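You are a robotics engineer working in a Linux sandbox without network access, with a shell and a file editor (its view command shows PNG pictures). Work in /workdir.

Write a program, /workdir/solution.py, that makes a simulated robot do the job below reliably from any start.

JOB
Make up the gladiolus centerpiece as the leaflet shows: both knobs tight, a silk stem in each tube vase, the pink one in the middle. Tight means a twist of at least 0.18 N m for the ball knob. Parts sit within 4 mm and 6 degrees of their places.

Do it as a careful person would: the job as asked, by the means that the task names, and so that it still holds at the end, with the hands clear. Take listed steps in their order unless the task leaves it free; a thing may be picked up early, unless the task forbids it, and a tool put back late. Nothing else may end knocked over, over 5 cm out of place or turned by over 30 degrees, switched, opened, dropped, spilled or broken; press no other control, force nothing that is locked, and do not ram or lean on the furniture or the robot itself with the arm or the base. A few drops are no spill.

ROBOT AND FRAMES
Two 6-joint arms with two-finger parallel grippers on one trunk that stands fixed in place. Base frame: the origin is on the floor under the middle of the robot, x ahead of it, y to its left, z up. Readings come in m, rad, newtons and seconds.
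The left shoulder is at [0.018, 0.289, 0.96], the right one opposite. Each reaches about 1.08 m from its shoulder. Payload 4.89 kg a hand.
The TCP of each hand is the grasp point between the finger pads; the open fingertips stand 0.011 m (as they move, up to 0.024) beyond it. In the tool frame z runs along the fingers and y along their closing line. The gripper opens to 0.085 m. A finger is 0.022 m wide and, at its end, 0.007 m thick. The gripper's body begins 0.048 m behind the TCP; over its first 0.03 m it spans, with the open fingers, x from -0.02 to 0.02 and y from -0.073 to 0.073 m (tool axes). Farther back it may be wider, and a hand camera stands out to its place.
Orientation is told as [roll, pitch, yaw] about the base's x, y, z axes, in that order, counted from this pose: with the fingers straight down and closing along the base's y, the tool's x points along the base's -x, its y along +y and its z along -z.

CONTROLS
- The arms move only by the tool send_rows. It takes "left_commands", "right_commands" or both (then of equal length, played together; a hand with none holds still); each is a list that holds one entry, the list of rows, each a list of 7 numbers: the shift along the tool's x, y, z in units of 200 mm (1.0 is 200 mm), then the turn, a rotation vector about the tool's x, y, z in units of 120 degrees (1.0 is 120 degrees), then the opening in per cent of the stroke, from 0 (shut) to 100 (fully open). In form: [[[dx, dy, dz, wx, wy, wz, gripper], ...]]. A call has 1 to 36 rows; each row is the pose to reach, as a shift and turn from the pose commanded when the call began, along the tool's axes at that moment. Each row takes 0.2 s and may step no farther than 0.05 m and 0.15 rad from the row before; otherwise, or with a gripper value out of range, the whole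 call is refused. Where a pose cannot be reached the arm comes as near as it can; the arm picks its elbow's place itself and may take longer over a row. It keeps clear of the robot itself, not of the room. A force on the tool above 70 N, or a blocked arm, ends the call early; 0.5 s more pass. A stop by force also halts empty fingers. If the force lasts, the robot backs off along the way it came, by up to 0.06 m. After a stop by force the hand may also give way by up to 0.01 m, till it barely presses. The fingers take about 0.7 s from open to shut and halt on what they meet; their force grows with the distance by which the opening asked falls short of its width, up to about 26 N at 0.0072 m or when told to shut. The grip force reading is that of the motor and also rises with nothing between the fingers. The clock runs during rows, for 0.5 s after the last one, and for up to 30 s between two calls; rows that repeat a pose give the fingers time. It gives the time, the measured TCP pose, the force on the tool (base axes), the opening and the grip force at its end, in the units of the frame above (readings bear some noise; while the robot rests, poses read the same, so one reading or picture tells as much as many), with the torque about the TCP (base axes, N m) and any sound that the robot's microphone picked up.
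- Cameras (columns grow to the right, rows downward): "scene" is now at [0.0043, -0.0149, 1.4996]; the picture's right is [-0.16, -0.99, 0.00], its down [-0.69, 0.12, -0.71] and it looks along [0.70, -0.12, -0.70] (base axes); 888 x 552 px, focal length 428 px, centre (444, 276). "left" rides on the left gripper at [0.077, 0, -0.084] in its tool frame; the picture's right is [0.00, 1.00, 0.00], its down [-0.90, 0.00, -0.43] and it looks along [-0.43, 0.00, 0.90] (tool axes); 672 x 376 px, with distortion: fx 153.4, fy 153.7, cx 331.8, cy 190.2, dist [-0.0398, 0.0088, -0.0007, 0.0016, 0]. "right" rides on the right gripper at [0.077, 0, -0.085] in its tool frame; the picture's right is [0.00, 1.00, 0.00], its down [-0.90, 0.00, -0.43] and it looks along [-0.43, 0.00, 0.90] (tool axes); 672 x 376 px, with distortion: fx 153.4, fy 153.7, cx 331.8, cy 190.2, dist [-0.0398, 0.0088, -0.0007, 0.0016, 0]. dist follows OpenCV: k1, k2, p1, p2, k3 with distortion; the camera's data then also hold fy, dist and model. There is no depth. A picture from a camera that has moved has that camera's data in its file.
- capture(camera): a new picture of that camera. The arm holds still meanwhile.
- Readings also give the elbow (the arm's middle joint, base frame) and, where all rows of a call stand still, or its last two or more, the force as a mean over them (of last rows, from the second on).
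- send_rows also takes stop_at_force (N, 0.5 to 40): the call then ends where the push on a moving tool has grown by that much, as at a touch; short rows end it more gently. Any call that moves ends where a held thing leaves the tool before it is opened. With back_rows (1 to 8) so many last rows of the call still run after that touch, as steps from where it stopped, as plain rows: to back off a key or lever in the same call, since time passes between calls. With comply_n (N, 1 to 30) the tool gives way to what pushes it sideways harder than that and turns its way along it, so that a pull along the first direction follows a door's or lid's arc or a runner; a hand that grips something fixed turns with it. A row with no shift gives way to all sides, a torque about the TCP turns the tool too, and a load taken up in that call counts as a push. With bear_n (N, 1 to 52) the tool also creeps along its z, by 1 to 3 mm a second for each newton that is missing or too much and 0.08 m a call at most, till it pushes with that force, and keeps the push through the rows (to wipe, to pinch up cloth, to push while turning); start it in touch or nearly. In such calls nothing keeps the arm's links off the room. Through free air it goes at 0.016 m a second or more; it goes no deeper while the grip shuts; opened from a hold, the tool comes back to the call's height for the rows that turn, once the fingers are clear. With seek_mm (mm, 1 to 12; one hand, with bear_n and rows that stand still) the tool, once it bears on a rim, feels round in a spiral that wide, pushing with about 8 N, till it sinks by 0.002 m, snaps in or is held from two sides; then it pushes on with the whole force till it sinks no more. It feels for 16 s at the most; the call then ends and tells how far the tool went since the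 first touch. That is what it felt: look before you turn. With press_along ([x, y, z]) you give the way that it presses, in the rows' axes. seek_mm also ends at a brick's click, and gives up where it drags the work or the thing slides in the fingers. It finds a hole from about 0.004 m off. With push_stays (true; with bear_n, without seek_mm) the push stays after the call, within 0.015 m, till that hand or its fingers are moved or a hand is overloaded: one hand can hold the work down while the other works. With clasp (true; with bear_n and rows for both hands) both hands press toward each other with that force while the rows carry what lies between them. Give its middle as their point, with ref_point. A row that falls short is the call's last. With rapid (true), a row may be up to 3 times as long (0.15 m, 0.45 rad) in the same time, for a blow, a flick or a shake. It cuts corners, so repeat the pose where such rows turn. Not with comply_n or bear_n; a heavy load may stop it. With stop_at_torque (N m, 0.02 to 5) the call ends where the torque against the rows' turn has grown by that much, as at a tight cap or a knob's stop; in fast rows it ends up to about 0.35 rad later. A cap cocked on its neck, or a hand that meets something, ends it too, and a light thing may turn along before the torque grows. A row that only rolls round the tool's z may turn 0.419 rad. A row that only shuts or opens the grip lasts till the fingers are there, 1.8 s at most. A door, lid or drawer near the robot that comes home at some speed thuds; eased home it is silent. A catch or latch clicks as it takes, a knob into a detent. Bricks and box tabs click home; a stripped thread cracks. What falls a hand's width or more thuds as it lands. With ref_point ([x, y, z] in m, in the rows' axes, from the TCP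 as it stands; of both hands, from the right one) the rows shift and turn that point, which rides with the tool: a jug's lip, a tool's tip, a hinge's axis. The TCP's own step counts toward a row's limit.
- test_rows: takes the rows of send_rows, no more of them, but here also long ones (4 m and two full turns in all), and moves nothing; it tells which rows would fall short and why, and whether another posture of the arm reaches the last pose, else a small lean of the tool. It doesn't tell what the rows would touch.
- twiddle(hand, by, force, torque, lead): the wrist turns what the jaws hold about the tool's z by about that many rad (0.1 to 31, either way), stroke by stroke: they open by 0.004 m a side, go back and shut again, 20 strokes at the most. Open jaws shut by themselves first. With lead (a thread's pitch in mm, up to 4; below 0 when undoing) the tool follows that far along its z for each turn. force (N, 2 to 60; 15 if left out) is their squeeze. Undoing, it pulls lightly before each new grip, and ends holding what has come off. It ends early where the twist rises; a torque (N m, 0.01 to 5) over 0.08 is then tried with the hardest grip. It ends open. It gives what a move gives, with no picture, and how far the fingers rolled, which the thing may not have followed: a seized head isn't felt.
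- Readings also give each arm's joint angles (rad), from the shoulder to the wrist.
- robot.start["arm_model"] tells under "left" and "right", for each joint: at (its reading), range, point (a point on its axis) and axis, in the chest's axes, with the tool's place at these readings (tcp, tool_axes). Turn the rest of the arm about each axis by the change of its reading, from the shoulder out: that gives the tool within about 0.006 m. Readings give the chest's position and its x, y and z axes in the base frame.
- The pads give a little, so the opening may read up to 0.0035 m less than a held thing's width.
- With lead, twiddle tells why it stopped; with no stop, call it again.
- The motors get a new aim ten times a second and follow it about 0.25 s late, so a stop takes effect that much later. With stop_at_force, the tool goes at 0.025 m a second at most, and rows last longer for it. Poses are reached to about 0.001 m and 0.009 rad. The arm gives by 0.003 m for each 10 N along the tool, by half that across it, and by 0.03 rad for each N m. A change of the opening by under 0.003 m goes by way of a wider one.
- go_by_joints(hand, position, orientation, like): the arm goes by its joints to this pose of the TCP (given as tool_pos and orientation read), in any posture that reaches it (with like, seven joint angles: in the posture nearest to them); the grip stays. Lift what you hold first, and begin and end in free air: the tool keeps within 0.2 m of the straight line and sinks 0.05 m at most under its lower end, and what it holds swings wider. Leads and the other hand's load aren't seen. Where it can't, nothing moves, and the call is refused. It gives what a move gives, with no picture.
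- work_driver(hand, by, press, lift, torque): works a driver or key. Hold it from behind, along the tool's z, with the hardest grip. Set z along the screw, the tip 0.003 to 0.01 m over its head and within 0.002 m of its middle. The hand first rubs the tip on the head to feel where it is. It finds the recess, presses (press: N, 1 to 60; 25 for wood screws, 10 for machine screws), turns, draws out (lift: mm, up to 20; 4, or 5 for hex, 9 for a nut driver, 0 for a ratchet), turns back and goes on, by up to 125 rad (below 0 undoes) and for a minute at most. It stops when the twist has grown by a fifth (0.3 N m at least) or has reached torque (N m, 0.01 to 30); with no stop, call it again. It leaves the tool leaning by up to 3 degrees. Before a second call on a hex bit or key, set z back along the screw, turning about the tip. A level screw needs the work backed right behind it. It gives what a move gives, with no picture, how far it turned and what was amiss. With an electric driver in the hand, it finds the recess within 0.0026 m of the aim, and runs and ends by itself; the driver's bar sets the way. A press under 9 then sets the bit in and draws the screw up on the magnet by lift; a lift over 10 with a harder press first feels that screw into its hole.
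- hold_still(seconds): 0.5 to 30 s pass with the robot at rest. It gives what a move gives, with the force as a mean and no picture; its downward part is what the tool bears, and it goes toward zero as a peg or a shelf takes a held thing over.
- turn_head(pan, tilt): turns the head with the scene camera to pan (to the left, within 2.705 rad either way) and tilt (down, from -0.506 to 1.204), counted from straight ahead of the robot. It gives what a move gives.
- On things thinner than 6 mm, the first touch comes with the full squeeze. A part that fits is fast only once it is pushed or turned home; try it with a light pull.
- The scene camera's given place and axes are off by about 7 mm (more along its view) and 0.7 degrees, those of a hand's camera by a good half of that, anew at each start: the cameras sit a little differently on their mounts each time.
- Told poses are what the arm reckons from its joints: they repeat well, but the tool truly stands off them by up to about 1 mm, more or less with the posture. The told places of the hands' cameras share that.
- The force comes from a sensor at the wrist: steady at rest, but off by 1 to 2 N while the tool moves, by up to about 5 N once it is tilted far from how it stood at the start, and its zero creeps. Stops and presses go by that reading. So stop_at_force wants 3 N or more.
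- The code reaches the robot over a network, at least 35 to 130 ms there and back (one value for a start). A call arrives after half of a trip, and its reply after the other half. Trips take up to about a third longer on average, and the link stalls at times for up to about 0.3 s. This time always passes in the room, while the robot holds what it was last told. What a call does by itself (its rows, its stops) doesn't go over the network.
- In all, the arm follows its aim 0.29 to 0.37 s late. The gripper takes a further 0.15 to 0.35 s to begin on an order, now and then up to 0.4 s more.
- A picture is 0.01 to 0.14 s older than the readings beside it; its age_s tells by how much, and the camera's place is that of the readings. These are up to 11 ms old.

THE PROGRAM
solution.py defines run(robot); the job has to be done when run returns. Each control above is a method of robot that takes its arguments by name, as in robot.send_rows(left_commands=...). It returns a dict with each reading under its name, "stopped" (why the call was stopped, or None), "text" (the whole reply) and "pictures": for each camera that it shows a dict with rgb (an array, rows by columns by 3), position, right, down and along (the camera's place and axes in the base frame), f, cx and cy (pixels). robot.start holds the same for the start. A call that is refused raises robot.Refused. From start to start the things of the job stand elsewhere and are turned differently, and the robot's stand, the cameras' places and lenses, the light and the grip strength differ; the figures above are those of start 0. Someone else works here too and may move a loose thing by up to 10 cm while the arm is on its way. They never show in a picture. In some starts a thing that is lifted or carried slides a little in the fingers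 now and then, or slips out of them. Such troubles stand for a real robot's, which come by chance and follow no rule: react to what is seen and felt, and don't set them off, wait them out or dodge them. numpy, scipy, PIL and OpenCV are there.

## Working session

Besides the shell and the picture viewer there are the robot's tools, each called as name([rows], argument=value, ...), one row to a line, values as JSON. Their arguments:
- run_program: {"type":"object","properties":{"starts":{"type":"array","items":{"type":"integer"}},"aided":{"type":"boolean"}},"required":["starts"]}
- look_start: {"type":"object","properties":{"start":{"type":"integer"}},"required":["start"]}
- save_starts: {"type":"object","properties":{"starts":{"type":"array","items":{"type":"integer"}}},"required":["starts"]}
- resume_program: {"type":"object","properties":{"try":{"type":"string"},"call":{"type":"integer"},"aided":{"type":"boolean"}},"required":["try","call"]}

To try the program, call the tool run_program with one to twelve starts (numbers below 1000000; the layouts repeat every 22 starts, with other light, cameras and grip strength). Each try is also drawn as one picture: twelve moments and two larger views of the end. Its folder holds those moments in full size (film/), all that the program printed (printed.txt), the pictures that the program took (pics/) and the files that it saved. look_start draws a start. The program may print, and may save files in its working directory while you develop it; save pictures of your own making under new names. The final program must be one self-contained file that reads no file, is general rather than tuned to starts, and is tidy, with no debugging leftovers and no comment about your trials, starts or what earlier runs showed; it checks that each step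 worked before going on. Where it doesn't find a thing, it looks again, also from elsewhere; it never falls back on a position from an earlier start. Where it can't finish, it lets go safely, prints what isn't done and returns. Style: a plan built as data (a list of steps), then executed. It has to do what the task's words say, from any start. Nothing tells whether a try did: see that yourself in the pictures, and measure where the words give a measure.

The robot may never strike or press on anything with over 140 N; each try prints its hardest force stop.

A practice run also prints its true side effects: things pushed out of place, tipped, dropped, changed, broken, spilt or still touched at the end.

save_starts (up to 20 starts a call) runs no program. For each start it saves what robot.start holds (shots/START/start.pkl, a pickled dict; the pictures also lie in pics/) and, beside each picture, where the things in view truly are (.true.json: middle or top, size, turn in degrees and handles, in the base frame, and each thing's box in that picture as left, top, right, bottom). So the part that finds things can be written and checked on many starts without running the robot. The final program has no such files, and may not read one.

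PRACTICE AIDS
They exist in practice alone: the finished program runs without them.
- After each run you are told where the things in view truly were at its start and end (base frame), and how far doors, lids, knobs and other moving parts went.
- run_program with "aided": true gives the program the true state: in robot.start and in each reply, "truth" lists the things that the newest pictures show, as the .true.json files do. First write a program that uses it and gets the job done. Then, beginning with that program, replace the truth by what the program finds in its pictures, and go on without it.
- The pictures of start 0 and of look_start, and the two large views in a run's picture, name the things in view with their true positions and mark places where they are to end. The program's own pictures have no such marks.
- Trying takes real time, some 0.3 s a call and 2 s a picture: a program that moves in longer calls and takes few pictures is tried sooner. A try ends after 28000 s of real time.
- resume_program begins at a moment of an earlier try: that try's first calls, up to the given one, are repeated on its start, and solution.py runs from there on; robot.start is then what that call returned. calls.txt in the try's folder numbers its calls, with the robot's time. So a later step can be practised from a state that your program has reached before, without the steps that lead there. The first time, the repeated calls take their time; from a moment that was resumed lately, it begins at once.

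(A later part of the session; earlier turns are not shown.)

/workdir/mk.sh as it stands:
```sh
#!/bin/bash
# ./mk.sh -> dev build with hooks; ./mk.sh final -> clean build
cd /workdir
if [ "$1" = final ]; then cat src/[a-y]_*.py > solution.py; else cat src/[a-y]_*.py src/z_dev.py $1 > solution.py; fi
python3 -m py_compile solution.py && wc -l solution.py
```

```bash
cd /workdir && cat src/g_find.py src/h_bench.py src/i_plan.py
```

```text
# ---------------------------------------------------------------- searching pictures

CELL = 0.003


def level_grid(low, high):
    xs, ys = (np.arange(a, b, CELL) for a, b in zip(low, high))
    return np.stack(np.broadcast_arrays(xs[:, None], ys, TABLE), -1)


class Search:
    """Maps of a stretch of the bench, drawn from some pictures, in which parts are looked for by their marks."""
    UNSEEN = 0.3

    def __init__(self, views, low, high):
        self.views, self.low, self.high = views, np.array(low[:2]), np.array(high[:2])
        self.grid = level_grid(self.low - 0.25, self.high + 0.25)
        self.maps = {}

    def contrast(self, view, cue, height):
        """The cue's strength in a level plane as one picture shows it, and how sharply it does so."""
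        points = self.grid + height * Z
        pixels = view.project(points)
        shown = view.shows(pixels)
        values = 100 * np.log(view.sample(pixels) + 8) @ cue.mix
        values = np.where(shown, values - np.median(values[shown]) if shown.any() else 0, 0)
        window = int(cue.surroundings / CELL) | 1
        around = cv2.medianBlur(np.clip(values + 128.5, 0, 255).astype(np.uint8), window) - 128.0
        sharpness = view.focal[0] / (norm(points - view.eye) + 0.15)
        return np.clip((values - around) / (100 * cue.level), 0, 1), shown * sharpness

    def strength(self, cue, height):
        key = cue, round(height / 0.004)
        if key not in self.maps:
            values, weights = np.moveaxis([self.contrast(view, cue, height) for view in self.views], 1, 0)
            self.maps[key] = (((values * weights).sum(0) + self.UNSEEN) / (weights.sum(0) + 1)).astype(np.float32)
        return self.maps[key]

    def scores(self, kind, frame, shape=(1, 1)):
        """How well a part shows its marks at this pose, and at so many cells from there along x and y."""
        total = np.zeros(shape, np.float32)
        last = np.subtract(self.grid.shape[:2], shape)
        for cue, weight, points in kind.marks:
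            points = apply(frame, points) - self.grid[0, 0]
            cells = np.clip(np.round(points[:, :2] / CELL).astype(int), 0, last)
            for (i, j), height in zip(cells, points[:, 2]):
                total += np.float32(weight / len(points)) * self.strength(cue, height)[i:i + shape[0], j:j + shape[1]]
        return total / sum(max(weight, 0) for _, weight, _ in kind.marks)

    def candidates(self, kind, rest, count=30):
        """The likeliest poses of a part that rests in this way, the best first."""
        shape = tuple(((self.high - self.low) / CELL).astype(int) + 1)
        frames = [flat(*self.low, yaw) @ rest.frame for yaw in rest.yaws]
        scores = np.array([self.scores(kind, frame, shape) for frame in frames])
        best = scores.max(0)
        peaks = np.argwhere(best == ndimage.maximum_filter(best, 9))
        peaks = peaks[np.argsort(-best[tuple(peaks.T)])[:count]]
        return [shifted(frames[scores[:, i, j].argmax()], (i * CELL, j * CELL, 0)) for i, j in peaks]


# ---------------------------------------------------------------- what is known of the bench

WORK_AREA = (0.58, -0.75), (1.16, 0.56)
BETWEEN_ARMS = (0.58, -0.55), (1.16, 0.55)
BACK_OF_BENCH = (0.92, -0.9), (1.25, 0.8)


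@dataclass(eq=False)
class Thing:
    """Its pose is kept relative to its carrier, which is a hand, the stand, or none when it rests on the bench."""
    kind: Kind
    local: np.ndarray
    rest: Rest
    carrier: object = None
    pink: bool = False

    @property
    def frame(self):
        return self.local if self.carrier is None else self.carrier.frame @ self.local

    @property
    def middle(self):
        return apply(self.frame, self.kind.body.balls[:, :3].mean(0))

    @property
    def pieces(self):
        return [(self.frame @ frame, half, radius) for frame, half, radius in self.kind.body.pieces]

    def put(self, frame, carrier=None):
        self.local = tidy(frame if carrier is None else inverse(carrier.frame) @ frame)
        self.carrier = carrier

    def cover(self, view, margin):
        for frame, half, _ in self.pieces:
            view.hide(apply(frame, corners(*np.outer(half, (-1, 1)))), margin)


def redness(stem, views):
    """How much redder than green the blooms of a stem at this pose are, as a log ratio."""
    points = apply(stem, corners((-0.01, 0.01), (-0.01, 0.01), np.linspace(0.175, 0.27, 12)))
    colours = np.vstack([view.sample(pixels)[view.shows(pixels)] for view in views for pixels in [view.project(points)]])
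    return np.log((colours[:, 0].sum() + 1) / (colours[:, 1].sum() + 1))


class Bench:
    def __init__(self):
        self.things = []
        self.bare = None

    def loose(self, *kinds):
        return [thing for thing in self.things if thing.kind in kinds and thing.carrier is None]

    def solids(self, *left_out):
        """The solids of all things but these and what is in a hand."""
        return Solids(p for t in self.things if t not in left_out and not isinstance(t.carrier, Arm) for p in t.pieces)

    def solids_around(self, thing):
        """The solids that stay where they are when this thing moves."""
        return self.solids(thing, *(other for other in self.things if other.carrier is thing))

    def fit(self, thing, views, frame=None, freedom=None):
        """A fit that starts from the thing's known pose or the given one; it is yet to be adjusted."""
        frame = thing.frame if frame is None else frame
        return Fit(thing.kind, frame, views, freedom or thing.rest.freedom, self.solids(thing))

    def is_vacant(self, thing, frame):
        balls = thing.kind.body.balls
        return np.mean(self.solids_around(thing).distance(apply(frame, balls[:, :3])) < 0.5 * balls[:, 3]) < 0.25

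    def seated(self, thing, frame):
        """A tube that stands within the holder stands on its floor."""
        in_holder = any(Solids(holder.pieces).distance(frame[:3, 3]) < 1e-4 for holder in self.loose(HOLDER))
        return shifted(frame, HOLDER_FLOOR * Z) if thing.kind is TUBE and in_holder else frame

    def best_place(self, thing, search):
        """Where the search shows the thing best, other things' places left aside: (likeness, pose, rest)."""
        places = [(0.0, None, None)]
        for rest in thing.kind.rests:
            vacant = (frame for frame in search.candidates(thing.kind, rest) if self.is_vacant(thing, frame))
            for frame in itertools.islice(vacant, 4):
                fit = adjust([self.fit(thing, search.views, self.seated(thing, frame), rest.freedom)])
                if self.is_vacant(thing, fit.frame):
                    places.append((fit.agreement * search.scores(thing.kind, fit.frame).item(), fit.frame, rest))
        return max(places, key=lambda place: place[0])

    def discover(self, kind, count, search, enough=None):
        """Adds things of this kind till so many are known or no more show."""
        while sum(thing.kind is kind for thing in self.things) < count:
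            thing = Thing(kind, pose(), kind.rests[0])
            likeness, thing.local, thing.rest = self.best_place(thing, search)
            if likeness < (enough or kind.enough):
                return
            thing.pink = kind is STEM and redness(thing.frame, search.views) > 0.2
            self.things.append(thing)

    def confirm(self, thing, views):
        """Refines the thing's pose, unless the newest of the pictures shows that it is no longer there."""
        newest = adjust([self.fit(thing, views[-1:])], (7, 5, 4, 3, 2, 1.5))
        if len(views) > 1 and newest.looked_for < 0.15 * len(thing.kind.outline(np.ones(3))):
            return True
        if newest.agreement < thing.kind.sure:
            return False
        thing.put(adjust([self.fit(thing, views, newest.frame)], (3, 2, 1.5)).frame)
        return True

    def locate(self, thing, search):
        """Updates the thing's pose if the search shows it anywhere."""
        likeness, frame, rest = self.best_place(thing, search)
        if likeness < thing.kind.enough:
            return False
        if rest in BOARD_RESTS and frame[:3, 0] @ thing.frame[:3, 0] < 0:
            frame = frame @ spun(np.pi)
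        thing.put(frame)
        thing.rest = rest
        return True

    def map_bare_top(self, view):
        """Notes how far each spot is from the bench's edge and from whatever else lies there besides the parts."""
        pixels = view.project(level_grid(*WORK_AREA))
        colours = cv2.GaussianBlur(np.log(view.sample(pixels) + 8), (0, 0), 1)
        smooth = np.hypot(*np.gradient(colours, axis=(0, 1))).max(-1) < 0.05
        in_picture = view.shows(pixels)
        for thing in self.loose(BASE, STAND, RAIL, HOLDER, KNOB, TUBE):
            thing.cover(view, 4)
        patches, _ = ndimage.label(in_picture & (smooth | ~view.shows(pixels)))
        view.free[:] = 1
        top = ndimage.binary_closing(patches == np.bincount(patches[patches > 0]).argmax(), np.ones((5, 5)))
        self.bare = CELL * ndimage.distance_transform_edt(top)

    def room(self, thing, frames):
        """How far the thing would be from all others, and from the edge, at each of these poses on the bench."""
        balls = thing.kind.body.balls
        centres = carried(frames, balls[:, :3])
        cells = np.moveaxis((centres[..., :2] - WORK_AREA[0]) / CELL, -1, 0)
        bare = ndimage.map_coordinates(self.bare, cells, order=1) + 0.005
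        return (np.minimum(self.solids_around(thing).distance(centres), bare) - balls[:, 3]).min(-1)


# ---------------------------------------------------------------- ways to hold the parts

@dataclass
class Handling:
    """How a kind of part is held. Grips are tool poses in its frame, each with a cost; each may be spun about its z."""
    grips: np.ndarray
    costs: np.ndarray
    spins: np.ndarray
    opening: float
    width: float
    play: dict

    def grasps(self, frame):
        return frame @ self.spins @ self.grips[:, None]


def round_handling(height, grips, opening, width, play):
    """Grips as (pitch, depth): the fingertips reach that far past the point at this height on the part's axis."""
    axes = [(tool_axes(0, pitch), depth) for pitch, depth in grips]
    poses = [pose(height * Z + (depth - fingertip(width)) * turned[:, 2], turned) for turned, depth in axes]
    spins = [spun(angle) for angle in np.radians(range(0, 360, 15))]
    return Handling(np.array(poses), 0.05 * np.arange(len(poses)), np.array(spins), opening, width, play)


def board_handling(bottom, offsets):
    """Grips across a board that bring the lowest corner of the fingertips nearly down to this height."""
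    grips, costs = [], []
    for x, pitch, roll in itertools.product(offsets, np.arange(-0.3, 0.91, 0.15), (0, 0.05, -0.05, 0.1, -0.1)):
        axes = tool_axes(0, pitch, roll)
        tips = (x + 0.008 * np.sin(pitch), 0, bottom + 0.002 + 0.011 * abs(np.sin(pitch)) + 0.033 * abs(roll))
        grips.append(pose(tips - fingertip(RAIL_WIDTH) * axes[:, 2], axes))
        costs.append(20 * abs(x) + 20 * abs(roll) + abs(pitch))
    play = {0: 0.005, 1: 0.001, 2: 0.003, 3: 0.02, 4: 0.05, 5: 0.01}
    return Handling(np.array(grips), np.array(costs), np.array([spun(0), spun(np.pi)]), 0.06, RAIL_WIDTH, play)


LIFT = 0.04
ROD_PLAY = {0: 0.003, 1: 0.001, 2: 0.004, 3: 0.01, 4: 0.04}
HANDLING = {
    RAIL: board_handling(0, (0, 0.035, -0.035, 0.07, -0.07)),
    STAND: board_handling(COLLAR_TOP - 0.004, (0, 0.035, -0.035)),
    KNOB: round_handling(KNOB_CENTRE, [(pitch, 0.013) for pitch in (0, 0.3, 0.6, 0.9)],
                         0.042, 0.025, {0: 0.003, 1: 0.001, 2: 0.002}),
    TUBE: round_handling(TUBE_LENGTH - 0.012, [(pitch, 0.018) for pitch in (0, 0.2, 0.4, 0.6, 0.8, 1.0)],
                         0.044, 0.0243, ROD_PLAY),
    STEM: round_handling(0.135, [(pitch, 0.016) for pitch in (1.27, 1.42, 1.57)], 0.03, 0.0074, ROD_PLAY),
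}


# ---------------------------------------------------------------- choosing grasps and paths

def dread(margin, scale):
    """A cost that rises as a margin runs out."""
    return np.where(margin > 0, np.exp(-np.maximum(margin, 0) / scale), np.inf)


def backed(frame, distance):
    """The tool pose drawn back along the fingers."""
    return frame @ pose(-distance * Z)


def within_reach(arm, frame):
    """The pose, drawn toward the shoulder as far as it has to be."""
    inward = unit((arm.root - frame[:3, 3]) * (1, 1, 0))
    frames = np.array([shifted(frame, distance * inward) for distance in np.arange(0, 0.3, 0.005)])
    return frames[np.argmax(arm.posture(frames)[0] > 0.004)]


def margins(arm, frames, balls, solids):
    """For tool poses: the arm's slack, the gap to the solids, and the height of the lowest point over the bench."""
    slack, _, links = arm.posture(frames)
    centres = np.concatenate([carried(frames, balls[:, :3]), links], -2)
    radii = np.r_[balls[:, 3], np.full(links.shape[-2], LINK_RADIUS)]
    gap = np.zeros(slack.shape)
    gap[slack > 0] = (solids.distance(centres[slack > 0]) - radii).min(-1)
    return slack, gap, (centres[..., 2] - radii).min(-1) - TABLE


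def obliqueness(grasps):
    """The cost of slanting fingers, and of a slanting closing line."""
    return 1.5 * (1 + grasps[..., 2, 2]) + 12 * abs(grasps[..., 2, 1])


def awkwardness(arm, grasps, rise, opening, solids):
    """The cost of working at each grasp, with the way in along the fingers and the way straight up."""
    frames = np.array([backed(grasps, distance) for distance in (0, 0.03, 0.06)]
                      + [pose(share * rise * Z) @ grasps for share in (0.5, 1)])
    slack, gap, height = (values.min(0) for values in margins(arm, frames, hand_balls(opening), solids))
    _, roll, links = arm.posture(grasps)
    wrist_height = links[..., 2].min(-1) - LINK_RADIUS - TABLE
    return (2 * dread(slack, 0.012) + 4 * dread(gap, 0.008) + dread(height + 0.001, 0.0001)
            + 2 * dread(wrist_height, 0.04) + 0.06 * roll ** 2)


@dataclass
class Place:
    """Where a part is to go: its pose there, how far above that it starts, how many of its grips will do, and what takes it."""
    frame: np.ndarray
    rise: float = 0.05
    grips: int = None
    into: Thing = None


@dataclass
class Carry:
    """A way to take a thing to a place: the arm, and the grip with the spin in which it is picked up."""
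    cost: float
    thing: Thing
    arm: Arm
    grip: np.ndarray
    spin: np.ndarray
    place: Place

    @property
    def grasp(self):
        return self.thing.frame @ self.spin @ self.grip


def cheapest(ways):
    return min(ways, key=lambda way: way.cost)


class Planner:
    def __init__(self, arms, bench):
        self.arms, self.bench = arms, bench

    def direct(self, thing, frame, place):
        """The best way for one arm to take the thing from this pose to the place."""
        handling, here, there = HANDLING[thing.kind], self.bench.solids(thing), self.bench.solids(thing, place.into)
        picks, puts = (handling.grasps(f)[:place.grips] for f in (frame, place.frame))
        ways = []
        for arm in self.arms:
            costs = handling.costs[:place.grips, None] + obliqueness(picks) + awkwardness(arm, picks, LIFT, handling.opening, here)
            costs += awkwardness(arm, puts, place.rise, handling.opening, there).min(1, keepdims=True)
            grip, spin = np.unravel_index(costs.argmin(), costs.shape)
            ways.append(Carry(costs.min(), thing, arm, handling.grips[grip], handling.spins[spin], place))
        return cheapest(ways)

    def free_spots(self, thing, count=16):
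        """Roomy places on the bench between the arms, none of them close to another."""
        rest = thing.kind.rests[0]
        xs, ys = np.arange(0.6, 0.95, 0.015), np.arange(-0.5, 0.3, 0.015)
        frames = np.array([flat(x, y, yaw) @ rest.frame for x in xs for y in ys for yaw in rest.yaws[::5]])
        frames = frames[self.bench.room(thing, frames) > 0.012]
        farthest = np.max([norm((frames[:, :3, 3] - arm.root)[:, :2]) for arm in self.arms], 0)
        costs = 4 * dread(self.bench.room(thing, frames), 0.02) + np.exp((farthest - 0.92) / 0.1)
        spots = []
        for frame in frames[np.argsort(costs)]:
            if len(spots) < count and all(displacement(frame, spot.frame) > 0.04 for spot in spots):
                spots.append(Place(frame))
        return spots

    def carry(self, thing, place):
        """The way to the place, or else to a spot from where the thing can be taken there."""
        best = self.direct(thing, thing.frame, place)
        if best.cost > 6:
            for spot in self.free_spots(thing):
                first = self.direct(thing, thing.frame, spot)
                first.cost += 2 + 4 * dread(self.bench.room(thing, spot.frame), 0.01)
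                if first.cost < best.cost:
                    first.cost += self.direct(thing, spot.frame, place).cost
                    best = cheapest([best, first])
        return best

    def aim_at(self, arm, place):
        """The cost of bringing the arm's load to the place, and the pose there that suits the arm best."""
        handling = HANDLING[arm.load.kind]
        frames = place.frame @ handling.spins
        costs = awkwardness(arm, frames @ inverse(arm.load.local), place.rise, handling.opening, self.bench.solids(place.into))
        return costs.min(), handling.spins[costs.argmin()]

    def upright_cost(self, arm, stands, solids):
        """The cost of turning knobs on both posts of the stand at each of these poses."""
        tops = carried(stands, corners(POSTS, (0,), (RAIL_TOP + KNOB_CENTRE + 0.01,)))
        frames = np.tile(pose(axes=TOOL_DOWN), tops.shape[:-1] + (1, 1))
        frames[..., :3, 3] = tops + 0.04 * Z
        return (2 * dread(arm.posture(frames)[0], 0.012) + 4 * dread(solids.distance(tops - 0.015 * Z) - 0.037, 0.008)).max(-1)

    def slide(self, stand):
        """The way to slide the stand to where an upright hand reaches both posts, or None if it is there."""
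        solids, handling = self.bench.solids_around(stand), HANDLING[STAND]
        if min(self.upright_cost(arm, stand.frame, solids) for arm in self.arms) < 1.2:
            return None
        moves = corners(np.arange(-0.2, 0.03, 0.01), np.arange(-0.1, 0.11, 0.02), np.linspace(-0.8, 0.8, 11))
        goals = np.array([shifted(stand.frame, (x, y, 0)) @ spun(yaw) for x, y, yaw in moves])
        costs = np.min([self.upright_cost(arm, goals, solids) for arm in self.arms], 0)
        costs += 0.4 * norm(moves / (0.05, 0.05, 0.5)) ** 1.5 + 3 * dread(self.bench.room(stand, goals) - 0.002, 0.012)
        least_room = min(0.008, 0.7 * self.bench.room(stand, stand.frame))
        for goal in goals[np.argsort(costs)][:np.isfinite(costs).sum()]:
            if self.bench.room(stand, blend(stand.frame, goal, 10)).min() < least_room:
                continue
            grasps = np.array([handling.grasps(frame) for frame in (stand.frame, goal)])
            rated = handling.costs[:, None] + [awkwardness(arm, grasps, LIFT, handling.opening, solids).sum(0) for arm in self.arms]
            arm, grip, spin = np.unravel_index(rated.argmin(), rated.shape)
            if np.isfinite(rated.min()):
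                return Carry(rated.min(), stand, self.arms[arm], handling.grips[grip], handling.spins[spin], Place(goal))
        raise Failed('there is no room to bring the stand within reach')

    def lookout(self, arm, view, hover, thing):
        """A pose near hover from which the hand's camera sees much of the thing, past the fingers and their load."""
        shifts = [distance * heading(angle) + up * Z for distance in (0, 0.05, 0.1, 0.15, 0.2)
                  for angle in np.arange(8) * np.pi / 4 for up in (0, 0.04)]
        frames = np.array([shifted(hover, shift) for shift in shifts])
        slack, gap, _ = margins(arm, frames, arm.balls, self.bench.solids())
        points = apply(thing.frame, thing.kind.outline(np.array([0.0, 0.0, 1.0]))[:, :3])
        seen = [view.shows(view.project(apply(view.tool @ inverse(frame), points))).mean() for frame in frames]
        return frames[np.argmin(dread(slack, 0.005) + dread(gap, 0.012) + 2 * norm(shifts) - np.array(seen))]

    def route(self, arm, goal):
        """Waypoints to the goal: out and up from where the hand is, across, and in."""
        solids, balls = self.bench.solids(), arm.balls

        def cost(*waypoints):
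            frames = trace(waypoints, 0.02, 0.1)
            slack, gap, height = margins(arm, frames, balls, solids)
            perils = 0.5 * dread(gap, 0.012) + 0.3 * dread(height, 0.015) + 0.05 * dread(slack, 0.005)
            return (0.02 + 0.03 * (height < TUBE_LENGTH + 0.03) + perils).sum()

        def ways_out(frame):
            inward = unit((arm.root - frame[:3, 3]) * (1, 1, 0))
            shifts = [up * Z + back * inward for up in (0, 0.05, 0.1, 0.15, 0.22) for back in (0, 0.07, 0.14, 0.24)]
            ends = [shifted(frame, shift) for shift in shifts] + [backed(frame, 0.1), backed(frame, 0.2)]
            return [(cost(frame, end), end) for end in ends]

        def across(first, last):
            if abs(arm.posture(first)[1] - arm.posture(last)[1]) < 2.5:
                return [[]]
            halfway = blend(first, last, 2)[0]
            return [[], [halfway @ spun(np.pi)], [pose(halfway[:3, 3], spun(np.pi)[:3, :3] @ halfway[:3, :3])]]

        options = [(a + b + norm((last - first)[:3, 3]), a + b, first, last)
                   for (a, first), (b, last) in itertools.product(ways_out(arm.aim), ways_out(goal))]
        best, waypoints = np.inf, None
        for at_least, ends, first, last in sorted(options, key=lambda option: option[0]):
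            if at_least >= best:
                break
            for between in across(first, last):
                if (total := ends + cost(first, *between, last)) < best:
                    best, waypoints = total, [first, *between, last, goal]
        if waypoints is None:
            raise Failed(f'the {arm.side} hand has no clear way')
        return waypoints
```

```bash
cd /workdir && cat src/j_job.py src/z_dev.py
```

```text
# ---------------------------------------------------------------- the job

# Poses from which the left hand looks the bench over: x, y, z, yaw, pitch. The right hand mirrors them.
VANTAGES = ((0.74, 0.44, 1.0, 0.0, 0.3), (0.8, 0.25, 0.96, 1.3, 0.0), (0.76, 0.08, 0.97, -0.3, 0.5), (0.78, 0.12, 0.96, -1.9, 0.0))
COUNTS = {RAIL: 1, HOLDER: 1, TUBE: 3, STEM: 3, KNOB: 2}
TUBE_SEAT = BASE_TOP - SOCKET_DEPTH
TIGHT, TIGHT_ENOUGH = 0.24, 0.21


class Job:
    def __init__(self, robot):
        self.link = Link(robot)
        self.arms = [Arm(self.link, side) for side in ('right', 'left')]
        self.head_mount = np.zeros(6)
        self.bench = Bench()
        self.planner = Planner(self.arms, self.bench)
        self.stand = None
        self.mounted = {}
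        self.surveys = 0

    # ------------------------------------------------------------ getting about

    def drive(self, arm, goal, opening=None):
        arm.aim = arm.frame
        speed = dict(pace=0.04, swing=0.13) if arm.load is None else dict(pace=0.025, swing=0.09)
        if arm.move(*self.planner.route(arm, goal), opening=opening, **speed):
            raise Failed(f'the {arm.side} arm was stopped on its way')

    def park(self, *arms):
        for arm in arms:
            if displacement(arm.frame, arm.home) > 0.02:
                self.drive(arm, arm.home)

    def travel(self, arm, goal, opening=None):
        self.park(*(other for other in self.arms if other is not arm))
        self.drive(arm, goal, opening)

    # ------------------------------------------------------------ looking

    def overview(self):
        self.park(*self.arms)
        self.link.call('turn_head', pan=-0.1, tilt=0.72)
        return self.link.view('scene', self.head_mount)

    def sweep(self, arm):
        """Pictures from the hand's vantage points, which are a little different at each survey."""
        views = []
        for x, y, z, yaw, pitch in VANTAGES:
            shift = 0.05 * heading(2.4 * self.surveys) * (self.surveys > 0)
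            frame = within_reach(arm, pose(shift + (x, -arm.inward * y, z), tool_axes(-arm.inward * yaw, pitch)))
            if margins(arm, frame[None], arm.balls, self.bench.solids())[1] > 0.03:
                self.travel(arm, frame, 0.0)
                views.append(arm.look())
        return views

    def calibrate(self, views, scene):
        """Finds the three boards, and from them how each camera sits on its mount."""
        self.bench.things.clear()
        search = Search(views, *BETWEEN_ARMS)
        for kind in (BASE, RAIL, HOLDER):
            self.bench.discover(kind, 1, search, enough=0.15)
        fits = [self.bench.fit(board, views) for board in self.bench.things]
        if fits:
            adjust(fits, (6, 5, 4, 3, 2, 1.5, 1.5), [(arm.mount, HAND_MOUNT) for arm in self.arms])
        self.bench.things = [Thing(fit.kind, fit.frame, BOARD_RESTS[0]) for fit in fits if fit.agreement > 0.55]
        if not self.bench.loose(BASE):
            raise Failed('the base is not in sight')
        self.head_mount[:] = 0
        search, corner = Search([scene], *BETWEEN_ARMS), -20 * CELL * (X + Y)
        scores = sum(search.scores(board.kind, shifted(board.frame, corner), (41, 41)) for board in self.bench.things)
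        offset = corner + CELL * np.r_[np.unravel_index(scores.argmax(), scores.shape), 0]
        self.head_mount[:3] = -offset @ scene.told[:3, :3]
        adjust([self.bench.fit(board, [scene], freedom={0: 0.0003, 1: 0.0003}) for board in self.bench.things],
               mounts=[(self.head_mount, HEAD_MOUNT)])
        self.bench.discover(LEAFLET, 2, Search([scene], *BACK_OF_BENCH))
        self.stand = self.bench.loose(BASE)[0]

    def survey(self):
        """Looks the whole bench over and finds all loose parts anew."""
        views = [view for arm in self.arms for view in self.sweep(arm)] + [self.overview()]
        self.surveys += 1
        if self.stand is None:
            self.calibrate(views[:-1], views[-1])
        stale = self.bench.loose(*COUNTS)
        self.bench.things = [thing for thing in self.bench.things if thing not in stale]
        near, wide = Search(views, *BETWEEN_ARMS), Search(views, *WORK_AREA)
        if not self.bench.locate(self.stand, near):
            raise Failed('the base is not in sight')
        counts = {kind: count for kind, count in COUNTS.items() if kind is not RAIL or self.stand.kind is BASE}
        for kind, count in counts.items():
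            self.bench.discover(kind, count, wide if kind is STEM else near)
        self.bench.map_bare_top(views[-1])
        for kind, count in counts.items():
            if kind is not HOLDER and sum(thing.kind is kind for thing in self.bench.things) < count:
                raise Failed(f'a {kind.name} is not in sight')

    def sight(self, arm):
        """A picture from the hand. It renews the load's pose in the fingers, and has the load masked out."""
        view, load = arm.look(), arm.load
        if load is not None:
            fit = adjust([self.bench.fit(load, [view], view.tool @ load.local, HANDLING[load.kind].play)], (9, 6, 4, 3, 2, 1.5))
            if fit.agreement > 0.35:
                load.local = inverse(view.tool) @ fit.frame
            load.cover(view, 2)
        return view

    def track(self, thing, views):
        """Renews the thing's pose from the pictures, or from farther off. Tells whether it is where it was."""
        before = thing.frame
        around = thing.middle - 0.14, thing.middle + 0.14
        if self.bench.confirm(thing, views) or self.bench.locate(thing, Search(views[-1:], *around)):
            return displacement(before, thing.frame) < 0.007
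        if self.bench.locate(thing, Search([self.overview()], *around)):
            return False
        raise Failed(f'the {thing.kind.name} is no longer in sight')

    # ------------------------------------------------------------ picking up and setting down

    def close_on(self, arm, grasp, handling):
        """Goes in along the fingers and grips; checks that the fingers hold the width expected."""
        arm.settle(backed(grasp, 0.04))
        blocked = arm.move(grasp, pace=0.005, stop_at_force=5)
        if not blocked:
            arm.grip(0.0)
        if blocked or abs(arm.width - handling.width) > 0.004:
            self.let_go(arm, handling)
            raise Failed(f'the {arm.side} hand got no proper grip')

    def let_go(self, arm, handling):
        arm.load = None
        arm.grip(handling.opening)
        arm.move(within_reach(arm, backed(arm.aim, 0.06)), pace=0.015)

    def take_hold(self, carry):
        """Looks twice on the way in and grips the thing, unless it turns out to have been moved."""
        arm, handling = carry.arm, HANDLING[carry.thing.kind]
        self.travel(arm, within_reach(arm, backed(carry.grasp, 0.11)), handling.opening)
        views = [arm.look()]
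        if not self.track(carry.thing, views):
            return False
        arm.move(backed(carry.grasp, 0.05), pace=0.02)
        if not self.track(carry.thing, views + [arm.look()]):
            return False
        self.close_on(arm, carry.grasp, handling)
        return True

    def fetch(self, parts, place):
        """Lifts the handiest of the parts in a grip that can take it to the place. Returns the arm."""
        for _ in range(6):
            carry = cheapest(self.planner.carry(part, place) for part in parts)
            if not np.isfinite(carry.cost):
                raise Failed(f'no hand can get at the {carry.thing.kind.name}')
            if self.take_hold(carry):
                arm, part = carry.arm, carry.thing
                part.put(part.frame @ carry.spin, arm)
                arm.load = part
                arm.move(shifted(arm.aim, LIFT * Z), pace=0.008)
                if carry.place is place:
                    return arm
                self.set_down(arm, carry.place)
        raise Failed(f'the {parts[0].kind.name} could not be picked up')

    def lower(self, arm, height, force):
        """Lowers the load's foot to this height or till it touches. Tells whether it touched."""
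        return arm.move(shifted(arm.aim, (height - self.height(arm.load)) * Z), pace=0.004, rest=1, stop_at_force=force)

    def height(self, thing):
        return thing.frame[2, 3] - self.stand.frame[2, 3]

    def set_down(self, arm, place):
        part = arm.load
        frame = place.frame @ self.planner.aim_at(arm, place)[1]
        self.travel(arm, shifted(frame, place.rise * Z) @ inverse(part.local))
        self.sight(arm)
        arm.settle(shifted(frame, 0.015 * Z) @ inverse(part.local))
        ground = frame[2, 3] - TABLE
        if not self.lower(arm, ground - 0.006, 4) or abs(self.height(part) - ground) > 0.006:
            arm.move(shifted(arm.aim, place.rise * Z), pace=0.01)
            raise Failed(f'the {part.kind.name} found no footing')
        part.put(place.frame)
        part.rest = part.kind.rests[0]
        self.let_go(arm, HANDLING[part.kind])

    def empty_hands(self):
        for arm in self.arms:
            if arm.load is not None:
                spots = self.planner.free_spots(arm.load)
                self.set_down(arm, min(spots, key=lambda spot: self.planner.aim_at(arm, spot)[0]))

    # ------------------------------------------------------------ fitting parts to the stand

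    def offer(self, kind, seat, entry, pink=False, **limits):
        """Brings a part of this kind to `entry` above its seat on the stand. Returns the arm and the seat as spun."""
        def place():
            return Place(self.stand.frame @ seat, entry + 0.02, **limits)

        def over(height):
            return shifted(self.stand.frame @ seat @ spin, height * Z) @ inverse(arm.load.local)

        arm = next((arm for arm in self.arms if arm.load is not None), None)
        if arm is None:
            parts = [part for part in self.bench.loose(kind) if part.pink == pink]
            if not parts:
                raise Failed(f'no such {kind.name} is in sight')
            arm = self.fetch(parts, place())
        view = self.sight(arm)
        for _ in range(4):
            cost, spin = self.planner.aim_at(arm, place())
            if not np.isfinite(cost):
                raise Failed(f'the {arm.side} hand cannot bring the {kind.name} to its seat')
            self.travel(arm, self.planner.lookout(arm, view, over(entry + 0.02), self.stand))
            view = self.sight(arm)
            if self.track(self.stand, [view]):
                self.travel(arm, over(entry + 0.02))
                if self.track(self.stand, [view, self.sight(arm)]):
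                    arm.settle(over(entry))
                    return arm, seat @ spin
        raise Failed('the stand does not stay in place')

    def withdraw(self, arm, height, trouble):
        arm.move(shifted(arm.aim, (height - self.height(arm.load)) * Z), pace=0.008)
        raise Failed(trouble)

    def work_in(self, arm, height, pivot=None):
        """Lowers the load's foot to this height, wobbling it past edges. Tells whether it got there."""
        def sway(shift):
            if pivot is None:
                return pose(shift)
            return pose(pivot) @ pose(axes=turn(np.cross(shift, Z) / 0.09)) @ pose(-pivot)

        for phase in range(5):
            self.lower(arm, height - 0.004, 6)
            if self.height(arm.load) < height + 0.003:
                return True
            top = shifted(arm.aim, 0.0015 * Z)
            rows = [sway(0.002 * heading(phase + 2.5 * (i // 2))) @ shifted(top, -0.00018 * i * Z) for i in range(32)]
            if arm.send([top] * 2 + rows + [shifted(top, -0.0065 * Z)] * 2, stop_at_force=8):
                arm.move(top)
                self.sight(arm)
        return False

    def leave(self, arm, part, key, seat):
        """Lets go of a part at its seat, and looks whether it stays there."""
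        part.put(self.stand.frame @ seat, self.stand)
        self.let_go(arm, HANDLING[part.kind])
        if not self.is_in_place(part, [arm.look()]):
            self.bench.things.remove(part)
            raise Failed(f'the {part.kind.name} has not stayed in its seat')
        self.mounted[key] = part

    def is_in_place(self, part, views):
        fit = adjust([self.bench.fit(part, views, freedom=SEAT_PLAY[part.kind])], (7, 5, 4, 3, 2, 1.5))
        return fit.agreement > 0.3 or fit.looked_for < 10

    # ------------------------------------------------------------ the steps

    def mount_rail(self):
        arm, _ = self.offer(RAIL, pose(COLLAR_TOP * Z), STUD_TOP - COLLAR_TOP + 0.004)
        if not self.work_in(arm, COLLAR_TOP) or self.height(arm.load) < COLLAR_TOP - 0.003:
            self.withdraw(arm, STUD_TOP + 0.025, 'the rail does not go onto the posts')
        self.bench.things.remove(arm.load)
        self.stand.kind = STAND
        self.let_go(arm, HANDLING[RAIL])
        if not self.bench.confirm(self.stand, [arm.look()]):
            self.stand.kind = BASE
            raise Failed('the rail has not stayed on the posts')

    def bring_within_reach(self):
        """Slides the stand, if need be, to where an upright hand reaches both posts."""
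        for _ in range(5):
            carry = self.planner.slide(self.stand)
            if carry is None:
                break
            if self.take_hold(carry):
                arm, goal = carry.arm, flat(*carry.place.frame[:2, 3], yaw_of(carry.place.frame), self.stand.frame[2, 3])
                arm.move(goal @ inverse(self.stand.frame) @ arm.aim, pace=0.005, swing=0.04, stop_at_force=15)
                self.stand.put(arm.frame @ inverse(carry.spin @ carry.grip))
                self.stand.put(flat(*self.stand.frame[:2, 3], yaw_of(self.stand.frame), goal[2, 3]))
                self.let_go(arm, HANDLING[STAND])
                self.track(self.stand, [arm.look()])
        else:
            raise Failed('the stand does not come within reach')
        if not self.mounted and self.stand.frame[:3, 0] @ (self.stand.middle - self.arms[0].root) > 0:
            self.stand.put(self.stand.frame @ spun(np.pi))

    def run_down(self, arm, torque):
        """Turns the knob under the fingers till it resists. Tells whether it did."""
        for _ in range(4):
            reply = self.link.call('twiddle', hand=arm.side, by=31, force=15, torque=torque, lead=1.0)
            arm.aim = arm.frame
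            if reply['stopped']:
                return 'twist' in reply['stopped']
        return False

    def start_knob(self, post):
        self.bring_within_reach()
        arm, seat = self.offer(KNOB, pose((POSTS[post], 0, RAIL_TOP)), STUD_TOP - RAIL_TOP + 0.004, grips=1)
        if not self.lower(arm, RAIL_TOP + 0.002, 4):
            self.withdraw(arm, STUD_TOP + 0.025, 'the knob has missed the post')
        knob, arm.load = arm.load, None
        self.run_down(arm, 0.08)
        self.leave(arm, knob, (KNOB, post), seat)

    def tighten_knob(self, post):
        """Presses the stand down by the knob, so that it stays put, and turns in small steps while reading the twist."""
        self.bring_within_reach()
        knob, handling = self.mounted[KNOB, post], HANDLING[KNOB]
        carry = self.planner.direct(knob, knob.frame, Place(knob.frame, grips=1))
        arm = carry.arm
        self.travel(arm, backed(carry.grasp, 0.06), handling.opening)
        if not self.track(self.stand, [arm.look()]):
            raise Failed('the stand has been moved')
        unloaded = arm.read('wrist_torque')[2]
        self.close_on(arm, carry.grasp, handling)
        arm.move(backed(arm.aim, -0.005), pace=0.001)
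        twists = [0.0]
        while len(twists) < 25 and min(twists[-2:]) < TIGHT:
            arm.move(arm.aim @ spun(0.04))
            twists.append(arm.read('wrist_torque')[2] - unloaded)
        arm.move(arm.frame)
        tight = np.mean(twists[-2:]) > TIGHT_ENOUGH or self.run_down(arm, TIGHT)
        self.let_go(arm, handling)
        if not tight:
            raise Failed('the knob does not get tight')

    def seat_tube(self, hole):
        arm, seat = self.offer(TUBE, pose((HOLES[hole], 0, TUBE_SEAT)), RAIL_TOP - TUBE_SEAT + 0.004)
        tube, through = arm.load, COLLAR_TOP - 0.008
        if not self.work_in(arm, through):
            self.withdraw(arm, RAIL_TOP + 0.025, 'the tube vase does not go through the rail')
        self.bench.confirm(self.stand, [self.sight(arm)])
        centre = apply(self.stand.frame, (HOLES[hole], 0, RAIL_TOP - 0.006))
        gripped = TUBE_LENGTH - 0.012
        pinch = apply(tube.frame, gripped * Z)
        tube.put(along(pinch, unit(pinch - centre)) @ spun(yaw_of(tube.frame)) @ pose(-gripped * Z), arm)
        arm.settle(flat(*centre[:2], yaw_of(tube.frame), tube.frame[2, 3]) @ inverse(tube.local))
        if not self.work_in(arm, TUBE_SEAT, centre):
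            self.withdraw(arm, RAIL_TOP + 0.025, 'the tube vase does not go into its socket')
        self.leave(arm, tube, (TUBE, hole), seat)

    def plant_stem(self, hole, pink):
        floor, mouth = TUBE_SEAT + 0.008, TUBE_SEAT + TUBE_LENGTH
        release = floor + 0.017
        arm, seat = self.offer(STEM, pose((HOLES[hole], 0, release)), mouth - release + 0.012, pink, into=self.mounted[TUBE, hole])
        if self.lower(arm, release, 4) and self.height(arm.load) > release + 0.015:
            self.withdraw(arm, mouth + 0.03, 'the stem does not go into its vase')
        self.leave(arm, arm.load, (STEM, hole), shifted(seat, (floor - release) * Z))

    def inspect(self):
        scene = self.overview()
        if not (self.bench.confirm(self.stand, [scene]) or self.bench.locate(self.stand, Search([scene], *BETWEEN_ARMS))):
            raise Failed('the stand is not in sight')
        for part in self.mounted.values():
            if not self.is_in_place(part, [scene]):
                raise Failed(f'a {part.kind.name} does not show in its seat')

    def recover(self, attempt):
        """Makes ready for another attempt: a part still in hand gets one more try, else all is looked at anew."""
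        if attempt > 1 or all(arm.load is None for arm in self.arms):
            self.bench.things = [t for t in self.bench.things if not isinstance(t.carrier, Arm) or t.carrier.load is t]
            self.empty_hands()
            self.survey()

    def give_up(self):
        for action in (self.empty_hands, lambda: self.park(*self.arms)):
            try:
                action()
            except Failed as trouble:
                print(f'while clearing up: {trouble}')


SEAT_PLAY = {KNOB: {0: 0.002, 1: 0.002, 2: 0.002}, TUBE: {0: 0.002, 1: 0.002, 2: 0.002},
             STEM: {0: 0.005, 1: 0.005, 3: 0.05, 4: 0.05}}
FAR, MIDDLE, NEAR = 0, 1, -1
PLAN = [
    ('find the parts', Job.survey),
    ('set the rail on the posts', Job.mount_rail),
    ('screw a knob onto the far post', Job.start_knob, FAR),
    ('tighten the far knob', Job.tighten_knob, FAR),
    ('screw a knob onto the near post', Job.start_knob, NEAR),
    ('tighten the near knob', Job.tighten_knob, NEAR),
    ('stand a tube vase in the far hole', Job.seat_tube, FAR),
    ('stand a tube vase in the middle hole', Job.seat_tube, MIDDLE),
    ('stand a tube vase in the near hole', Job.seat_tube, NEAR),
    ('put a white stem in the far vase', Job.plant_stem, FAR, False),
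    ('put the pink stem in the middle vase', Job.plant_stem, MIDDLE, True),
    ('put a white stem in the near vase', Job.plant_stem, NEAR, False),
    ('clear the hands and look the centerpiece over', Job.inspect),
]
ATTEMPTS = 5


def carry_out(job, title, action, *arguments):
    """Does one step of the plan, with a few attempts. Tells whether it worked."""
    for attempt in range(ATTEMPTS):
        try:
            if attempt and action not in (Job.survey, Job.inspect):
                job.recover(attempt)
            action(job, *arguments)
            return True
        except Failed as trouble:
            print(f'{title}: {trouble}')
    return False


def run(robot):
    job = Job(robot)
    for number, step in enumerate(PLAN):
        if not carry_out(job, *step):
            job.give_up()
            print('Not done: ' + '; '.join(title for title, *_ in PLAN[number:]))
            return
    print('The centerpiece is made up.')


# ================= development hooks
import pickle, time as _time
def _t(job=None): return '%6.1f'%_L[0].readings['time']
_L=[None]
def _p(f): return '(%.4f %.4f %.4f y%.1f)'%(*f[:3,3],np.degrees(yaw_of(f)))
def _wrap(cls,name,after=None,before=None):
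    old=getattr(cls,name)
    def new(self,*a,**k):
        if before: before(self,*a,**k)
        r=old(self,*a,**k)
        if after: after(self,r,*a,**k)
        return r
    setattr(cls,name,new)
_n=[0]; _pics=[0]
def _call(s,r,control,**k):
    _L[0]=s; _n[0]+=1
    if control=='capture': _pics[0]+=1
    if control=='twiddle': print(_t(),'  twiddle',r.get('fingers rolled'),r['stopped'],r[k['hand']+'_tool_pos'])
    elif r['stopped'] and 'grew' not in r['stopped'] or 'out of reach' in r['text']: print(_t(),'  !!',r['stopped'] or r['text'][:300])
_wrap(Link,'call',_call)
_adj=adjust; _last=[]
def adjust(fits,*a,**k):
    r=_adj(fits,*a,**k); _last.append(r); del _last[:-3]
    if len(fits)>1: print('   joint',[(f.kind.name,round(float(f.agreement),2)) for f in fits])
    return r
def _b(s,thing,*a): _last.clear(); s._was=thing.frame
_wrap(Bench,'confirm',lambda s,r,t,v:print(_t(),'  confirm p%d'%_pics[0],t.kind.name,r,'a%.2f n%d'%(_last[0].agreement,_last[0].looked_for),'d%.1f'%(1000*displacement(s._was,t.frame)),_p(t.frame)),_b)
_wrap(Bench,'best_place',lambda s,r,t,S:print('   best',t.kind.name,'%.2f'%r[0],_p(r[1]) if r[1] is not None else None,'red %.2f'%redness(r[1],S.views) if t.kind is STEM and r[1] is not None else ''))
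def _s0(s,arm): s._held=arm.load.local if arm.load else None
def _s1(s,r,arm):
    if arm.load:
        d=inverse(s._held)@arm.load.local
        print(_t(),'  in hand p%d'%_pics[0],'a%.2f n%d'%(_last[-1].agreement,_last[-1].looked_for),np.round(d[:3,3]*1000,1),np.round(turn_vector(d)*1000))
_wrap(Job,'sight',_s1,_s0)
_wrap(Job,'is_in_place',lambda s,r,p,v:print(_t(),'  in place p%d'%_pics[0],p.kind.name,r,'a%.2f n%d'%(_last[-1].agreement,_last[-1].looked_for),np.round((inverse(p.frame)@_last[-1].frame)[:3,3]*1000,1)))
_wrap(Job,'take_hold',None,lambda s,c:print(_t(),' take',c.thing.kind.name,c.arm.side,'c%.1f p%.2f x%.3f r%.2f'%(c.cost,np.arctan2(c.grip[0,2],-c.grip[2,2]),c.grip[0,3],c.grip[2,1]),_p(c.thing.frame),'->',_p(c.place.frame)))
_wrap(Job,'close_on',lambda s,r,arm,g,h:print(_t(),'  gripped w%.4f'%arm.width,arm.read('grip_force'),arm.force))
_wrap(Job,'lower',lambda s,r,arm,h,f:print(_t(),'  lower to %.3f:'%h,r,'%.4f'%s.height(arm.load),arm.force))
_wrap(Job,'calibrate',lambda s,r,*a:print('   mounts',*[np.round(m*1000,1) for m in (s.arms[0].mount,s.arms[1].mount,s.head_mount)]))
_co=carry_out
def carry_out(job,title,*a):
    _L[0]=job.link; print(_t(),'STEP',title,'call',_n[0])
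    return _co(job,title,*a)
_mv=Arm.move
def _move(s,*w,**k):
    tw=len(w)==1 and abs(displacement(s.aim,w[0])-.13*.04)<1e-6
    r=_mv(s,*w,**k)
    if tw: print('%.2f/%.0f'%(s.read('wrist_torque')[2],s.force[2]),end=' ')
    return r
Arm.move=_move
```

```bash
cd /workdir && ./mk.sh
```

```text
1598 solution.py
```

run_program(starts=[0])

```text
start 0: the program ran to its end; ended at 1192 s after 407 calls; force stops 0; side effects: none; picture: runs/027_start0/film.png
truly, at the start (base frame, m): vase stand base middle [0.824, -0.288, 0.804], turned 2.0 degrees; top rail middle [0.86, -0.182, 0.746], turned 173.0 degrees; tube vase middle [0.66, 0.052, 0.812], turned -74.0 degrees; silk gladiolus middle [0.819, -0.533, 0.776], turned -83.0 degrees; tube vase middle [0.796, 0.188, 0.812], turned -80.0 degrees; silk gladiolus middle [0.828, -0.608, 0.776], turned -83.0 degrees; tube vase middle [0.831, -0.01, 0.812], turned 17.0 degrees; silk gladiolus middle [0.809, -0.459, 0.776], turned -83.0 degrees; ball knob middle [0.652, -0.099, 0.757], turned 46.0 degrees; ball knob middle [0.732, 0.186, 0.757], turned 175.0 degrees
truly, at the end (base frame, m): vase stand base middle [0.793, -0.286, 0.804], turned -8.0 degrees; top rail middle [0.793, -0.286, 0.854], turned 171.0 degrees; tube vase middle [0.862, -0.297, 0.824], turned -112.0 degrees; silk gladiolus middle [0.747, -0.019, 0.768], turned -141.0 degrees; tube vase middle [0.724, -0.275, 0.824], turned -135.0 degrees; silk gladiolus middle [0.799, -0.292, 0.939], turned -69.0 degrees; tube vase middle [0.793, -0.286, 0.824], turned 0.0 degrees; silk gladiolus middle [0.858, -0.29, 0.939], turned -67.0 degrees; ball knob middle [0.91, -0.303, 0.877], turned -1.0 degrees; ball knob middle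 [0.676, -0.269, 0.877], turned -168.0 degrees
truly, parts that move: blue mailer right inner wall turns from 90 (shut) to 0 (open) degrees: -0 at the start, -0 to -0 on the way, -0 at the end; blue mailer right wall top turns from 90 (shut) to 0 (open) degrees: -0 at the start, -0 to -0 on the way, -0 at the end; blue mailer right outer wall turns from 90 (shut) to 0 (open) degrees: -0 at the start, -0 to -0 on the way, -0 at the end; blue mailer right front ear turns from 90 (shut) to 0 (open) degrees: -0 at the start, -0 to -0 on the way, -0 at the end; blue mailer right back ear turns from 90 (shut) to 0 (open) degrees: 0 at the start, 0 to 0 on the way, 0 at the end
 confirm p74 stand True a0.69 n27 d0.0 (0.7944 -0.2835 0.7400 y169.8)
 969.9   !! stopped in row 5 (right hand): the force on the tool changed by as much as was asked; the commanded pose now lies on the row's line, as far along as the tool got
 969.9   lower to 0.037: True 0.1573 [ 2.4 -2.7  0.7]
put a white stem in the near vase: the stem does not go into its vase
 971.9   in hand p75 a0.34 n54 [0. 0. 0.] [0. 0. 0.]
 976.6   in hand p76 a0.43 n54 [ 0.3 -0.  -0. ] [ 0.  4. -0.]
 976.6   confirm p76 stand False a0.51 n106 d0.0 (0.7944 -0.2835 0.7400 y169.8)
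   best stand 0.12 (0.7978 -0.2846 0.7400 y44.3) 
   best stand 0.43 (0.7933 -0.2849 0.7400 y171.6) 
 991.4   in hand p78 a0.44 n54 [ 0.3 -0.1 -0. ] [ 1.  5. -0.]
 991.4   confirm p78 stand False a0.51 n84 d0.0 (0.7933 -0.2849 0.7400 y171.6)
   best stand 0.19 (0.8575 -0.2540 0.7400 y28.1) 
   best stand 0.44 (0.7933 -0.2850 0.7400 y171.6) 
1006.0   in hand p80 a0.57 n54 [ 0.7 -0.3  0. ] [-2.  9. -0.]
1006.0   confirm p80 stand False a0.53 n75 d0.0 (0.7933 -0.2850 0.7400 y171.6)
   best stand 0.17 (0.8577 -0.2546 0.7400 y28.2) 
   best stand 0.47 (0.7933 -0.2850 0.7400 y171.6) 
1020.6   in hand p82 a0.66 n54 [ 0.3 -0.3  0. ] [-2.  6.  0.]
1020.6   confirm p82 stand False a0.48 n83 d0.0 (0.7933 -0.2850 0.7400 y171.6)
   best stand 0.16 (0.8547 -0.2533 0.7400 y30.3) 
   best stand 0.47 (0.7933 -0.2850 0.7400 y171.6) 
put a white stem in the near vase: the stand does not stay in place
1040.4   in hand p84 a0.76 n54 [ 0.3 -0.2 -0. ] [ 1. 10. -0.]
1048.8   !! stopped in row 7 (right hand): the force on the tool changed by as much as was asked; the commanded pose now lies on the row's line, as far along as the tool got
1048.8   lower to 0.031: True 0.0329 [ 1.5  0.1 -0.6]
   best stand 0.45 (0.7932 -0.2852 0.7399 y171.5) 
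   best tube holder 0.87 (0.8606 0.0958 0.7397 y0.0) 
   best stem 0.29 (0.6328 0.1167 0.7770 y-51.0) red 0.10
put a white stem in the near vase: a stem is not in sight
   best stand 0.47 (0.7930 -0.2852 0.7399 y171.4) 
   best tube holder 0.88 (0.8605 0.0959 0.7399 y-0.0) 
   best stem 0.30 (0.6317 0.1098 0.7770 y-51.0) red 0.11
put a white stem in the near vase: a stem is not in sight
   best stand 0.40 (0.7933 -0.2852 0.7399 y171.6) 
   best tube holder 0.88 (0.8605 0.0960 0.7399 y0.0) 
   best stem 0.28 (0.6366 0.1137 0.7770 y-51.0) red 0.10
put a white stem in the near vase: a stem is not in sight
Not done: put a white stem in the near vase; clear the hands and look the centerpiece over
```

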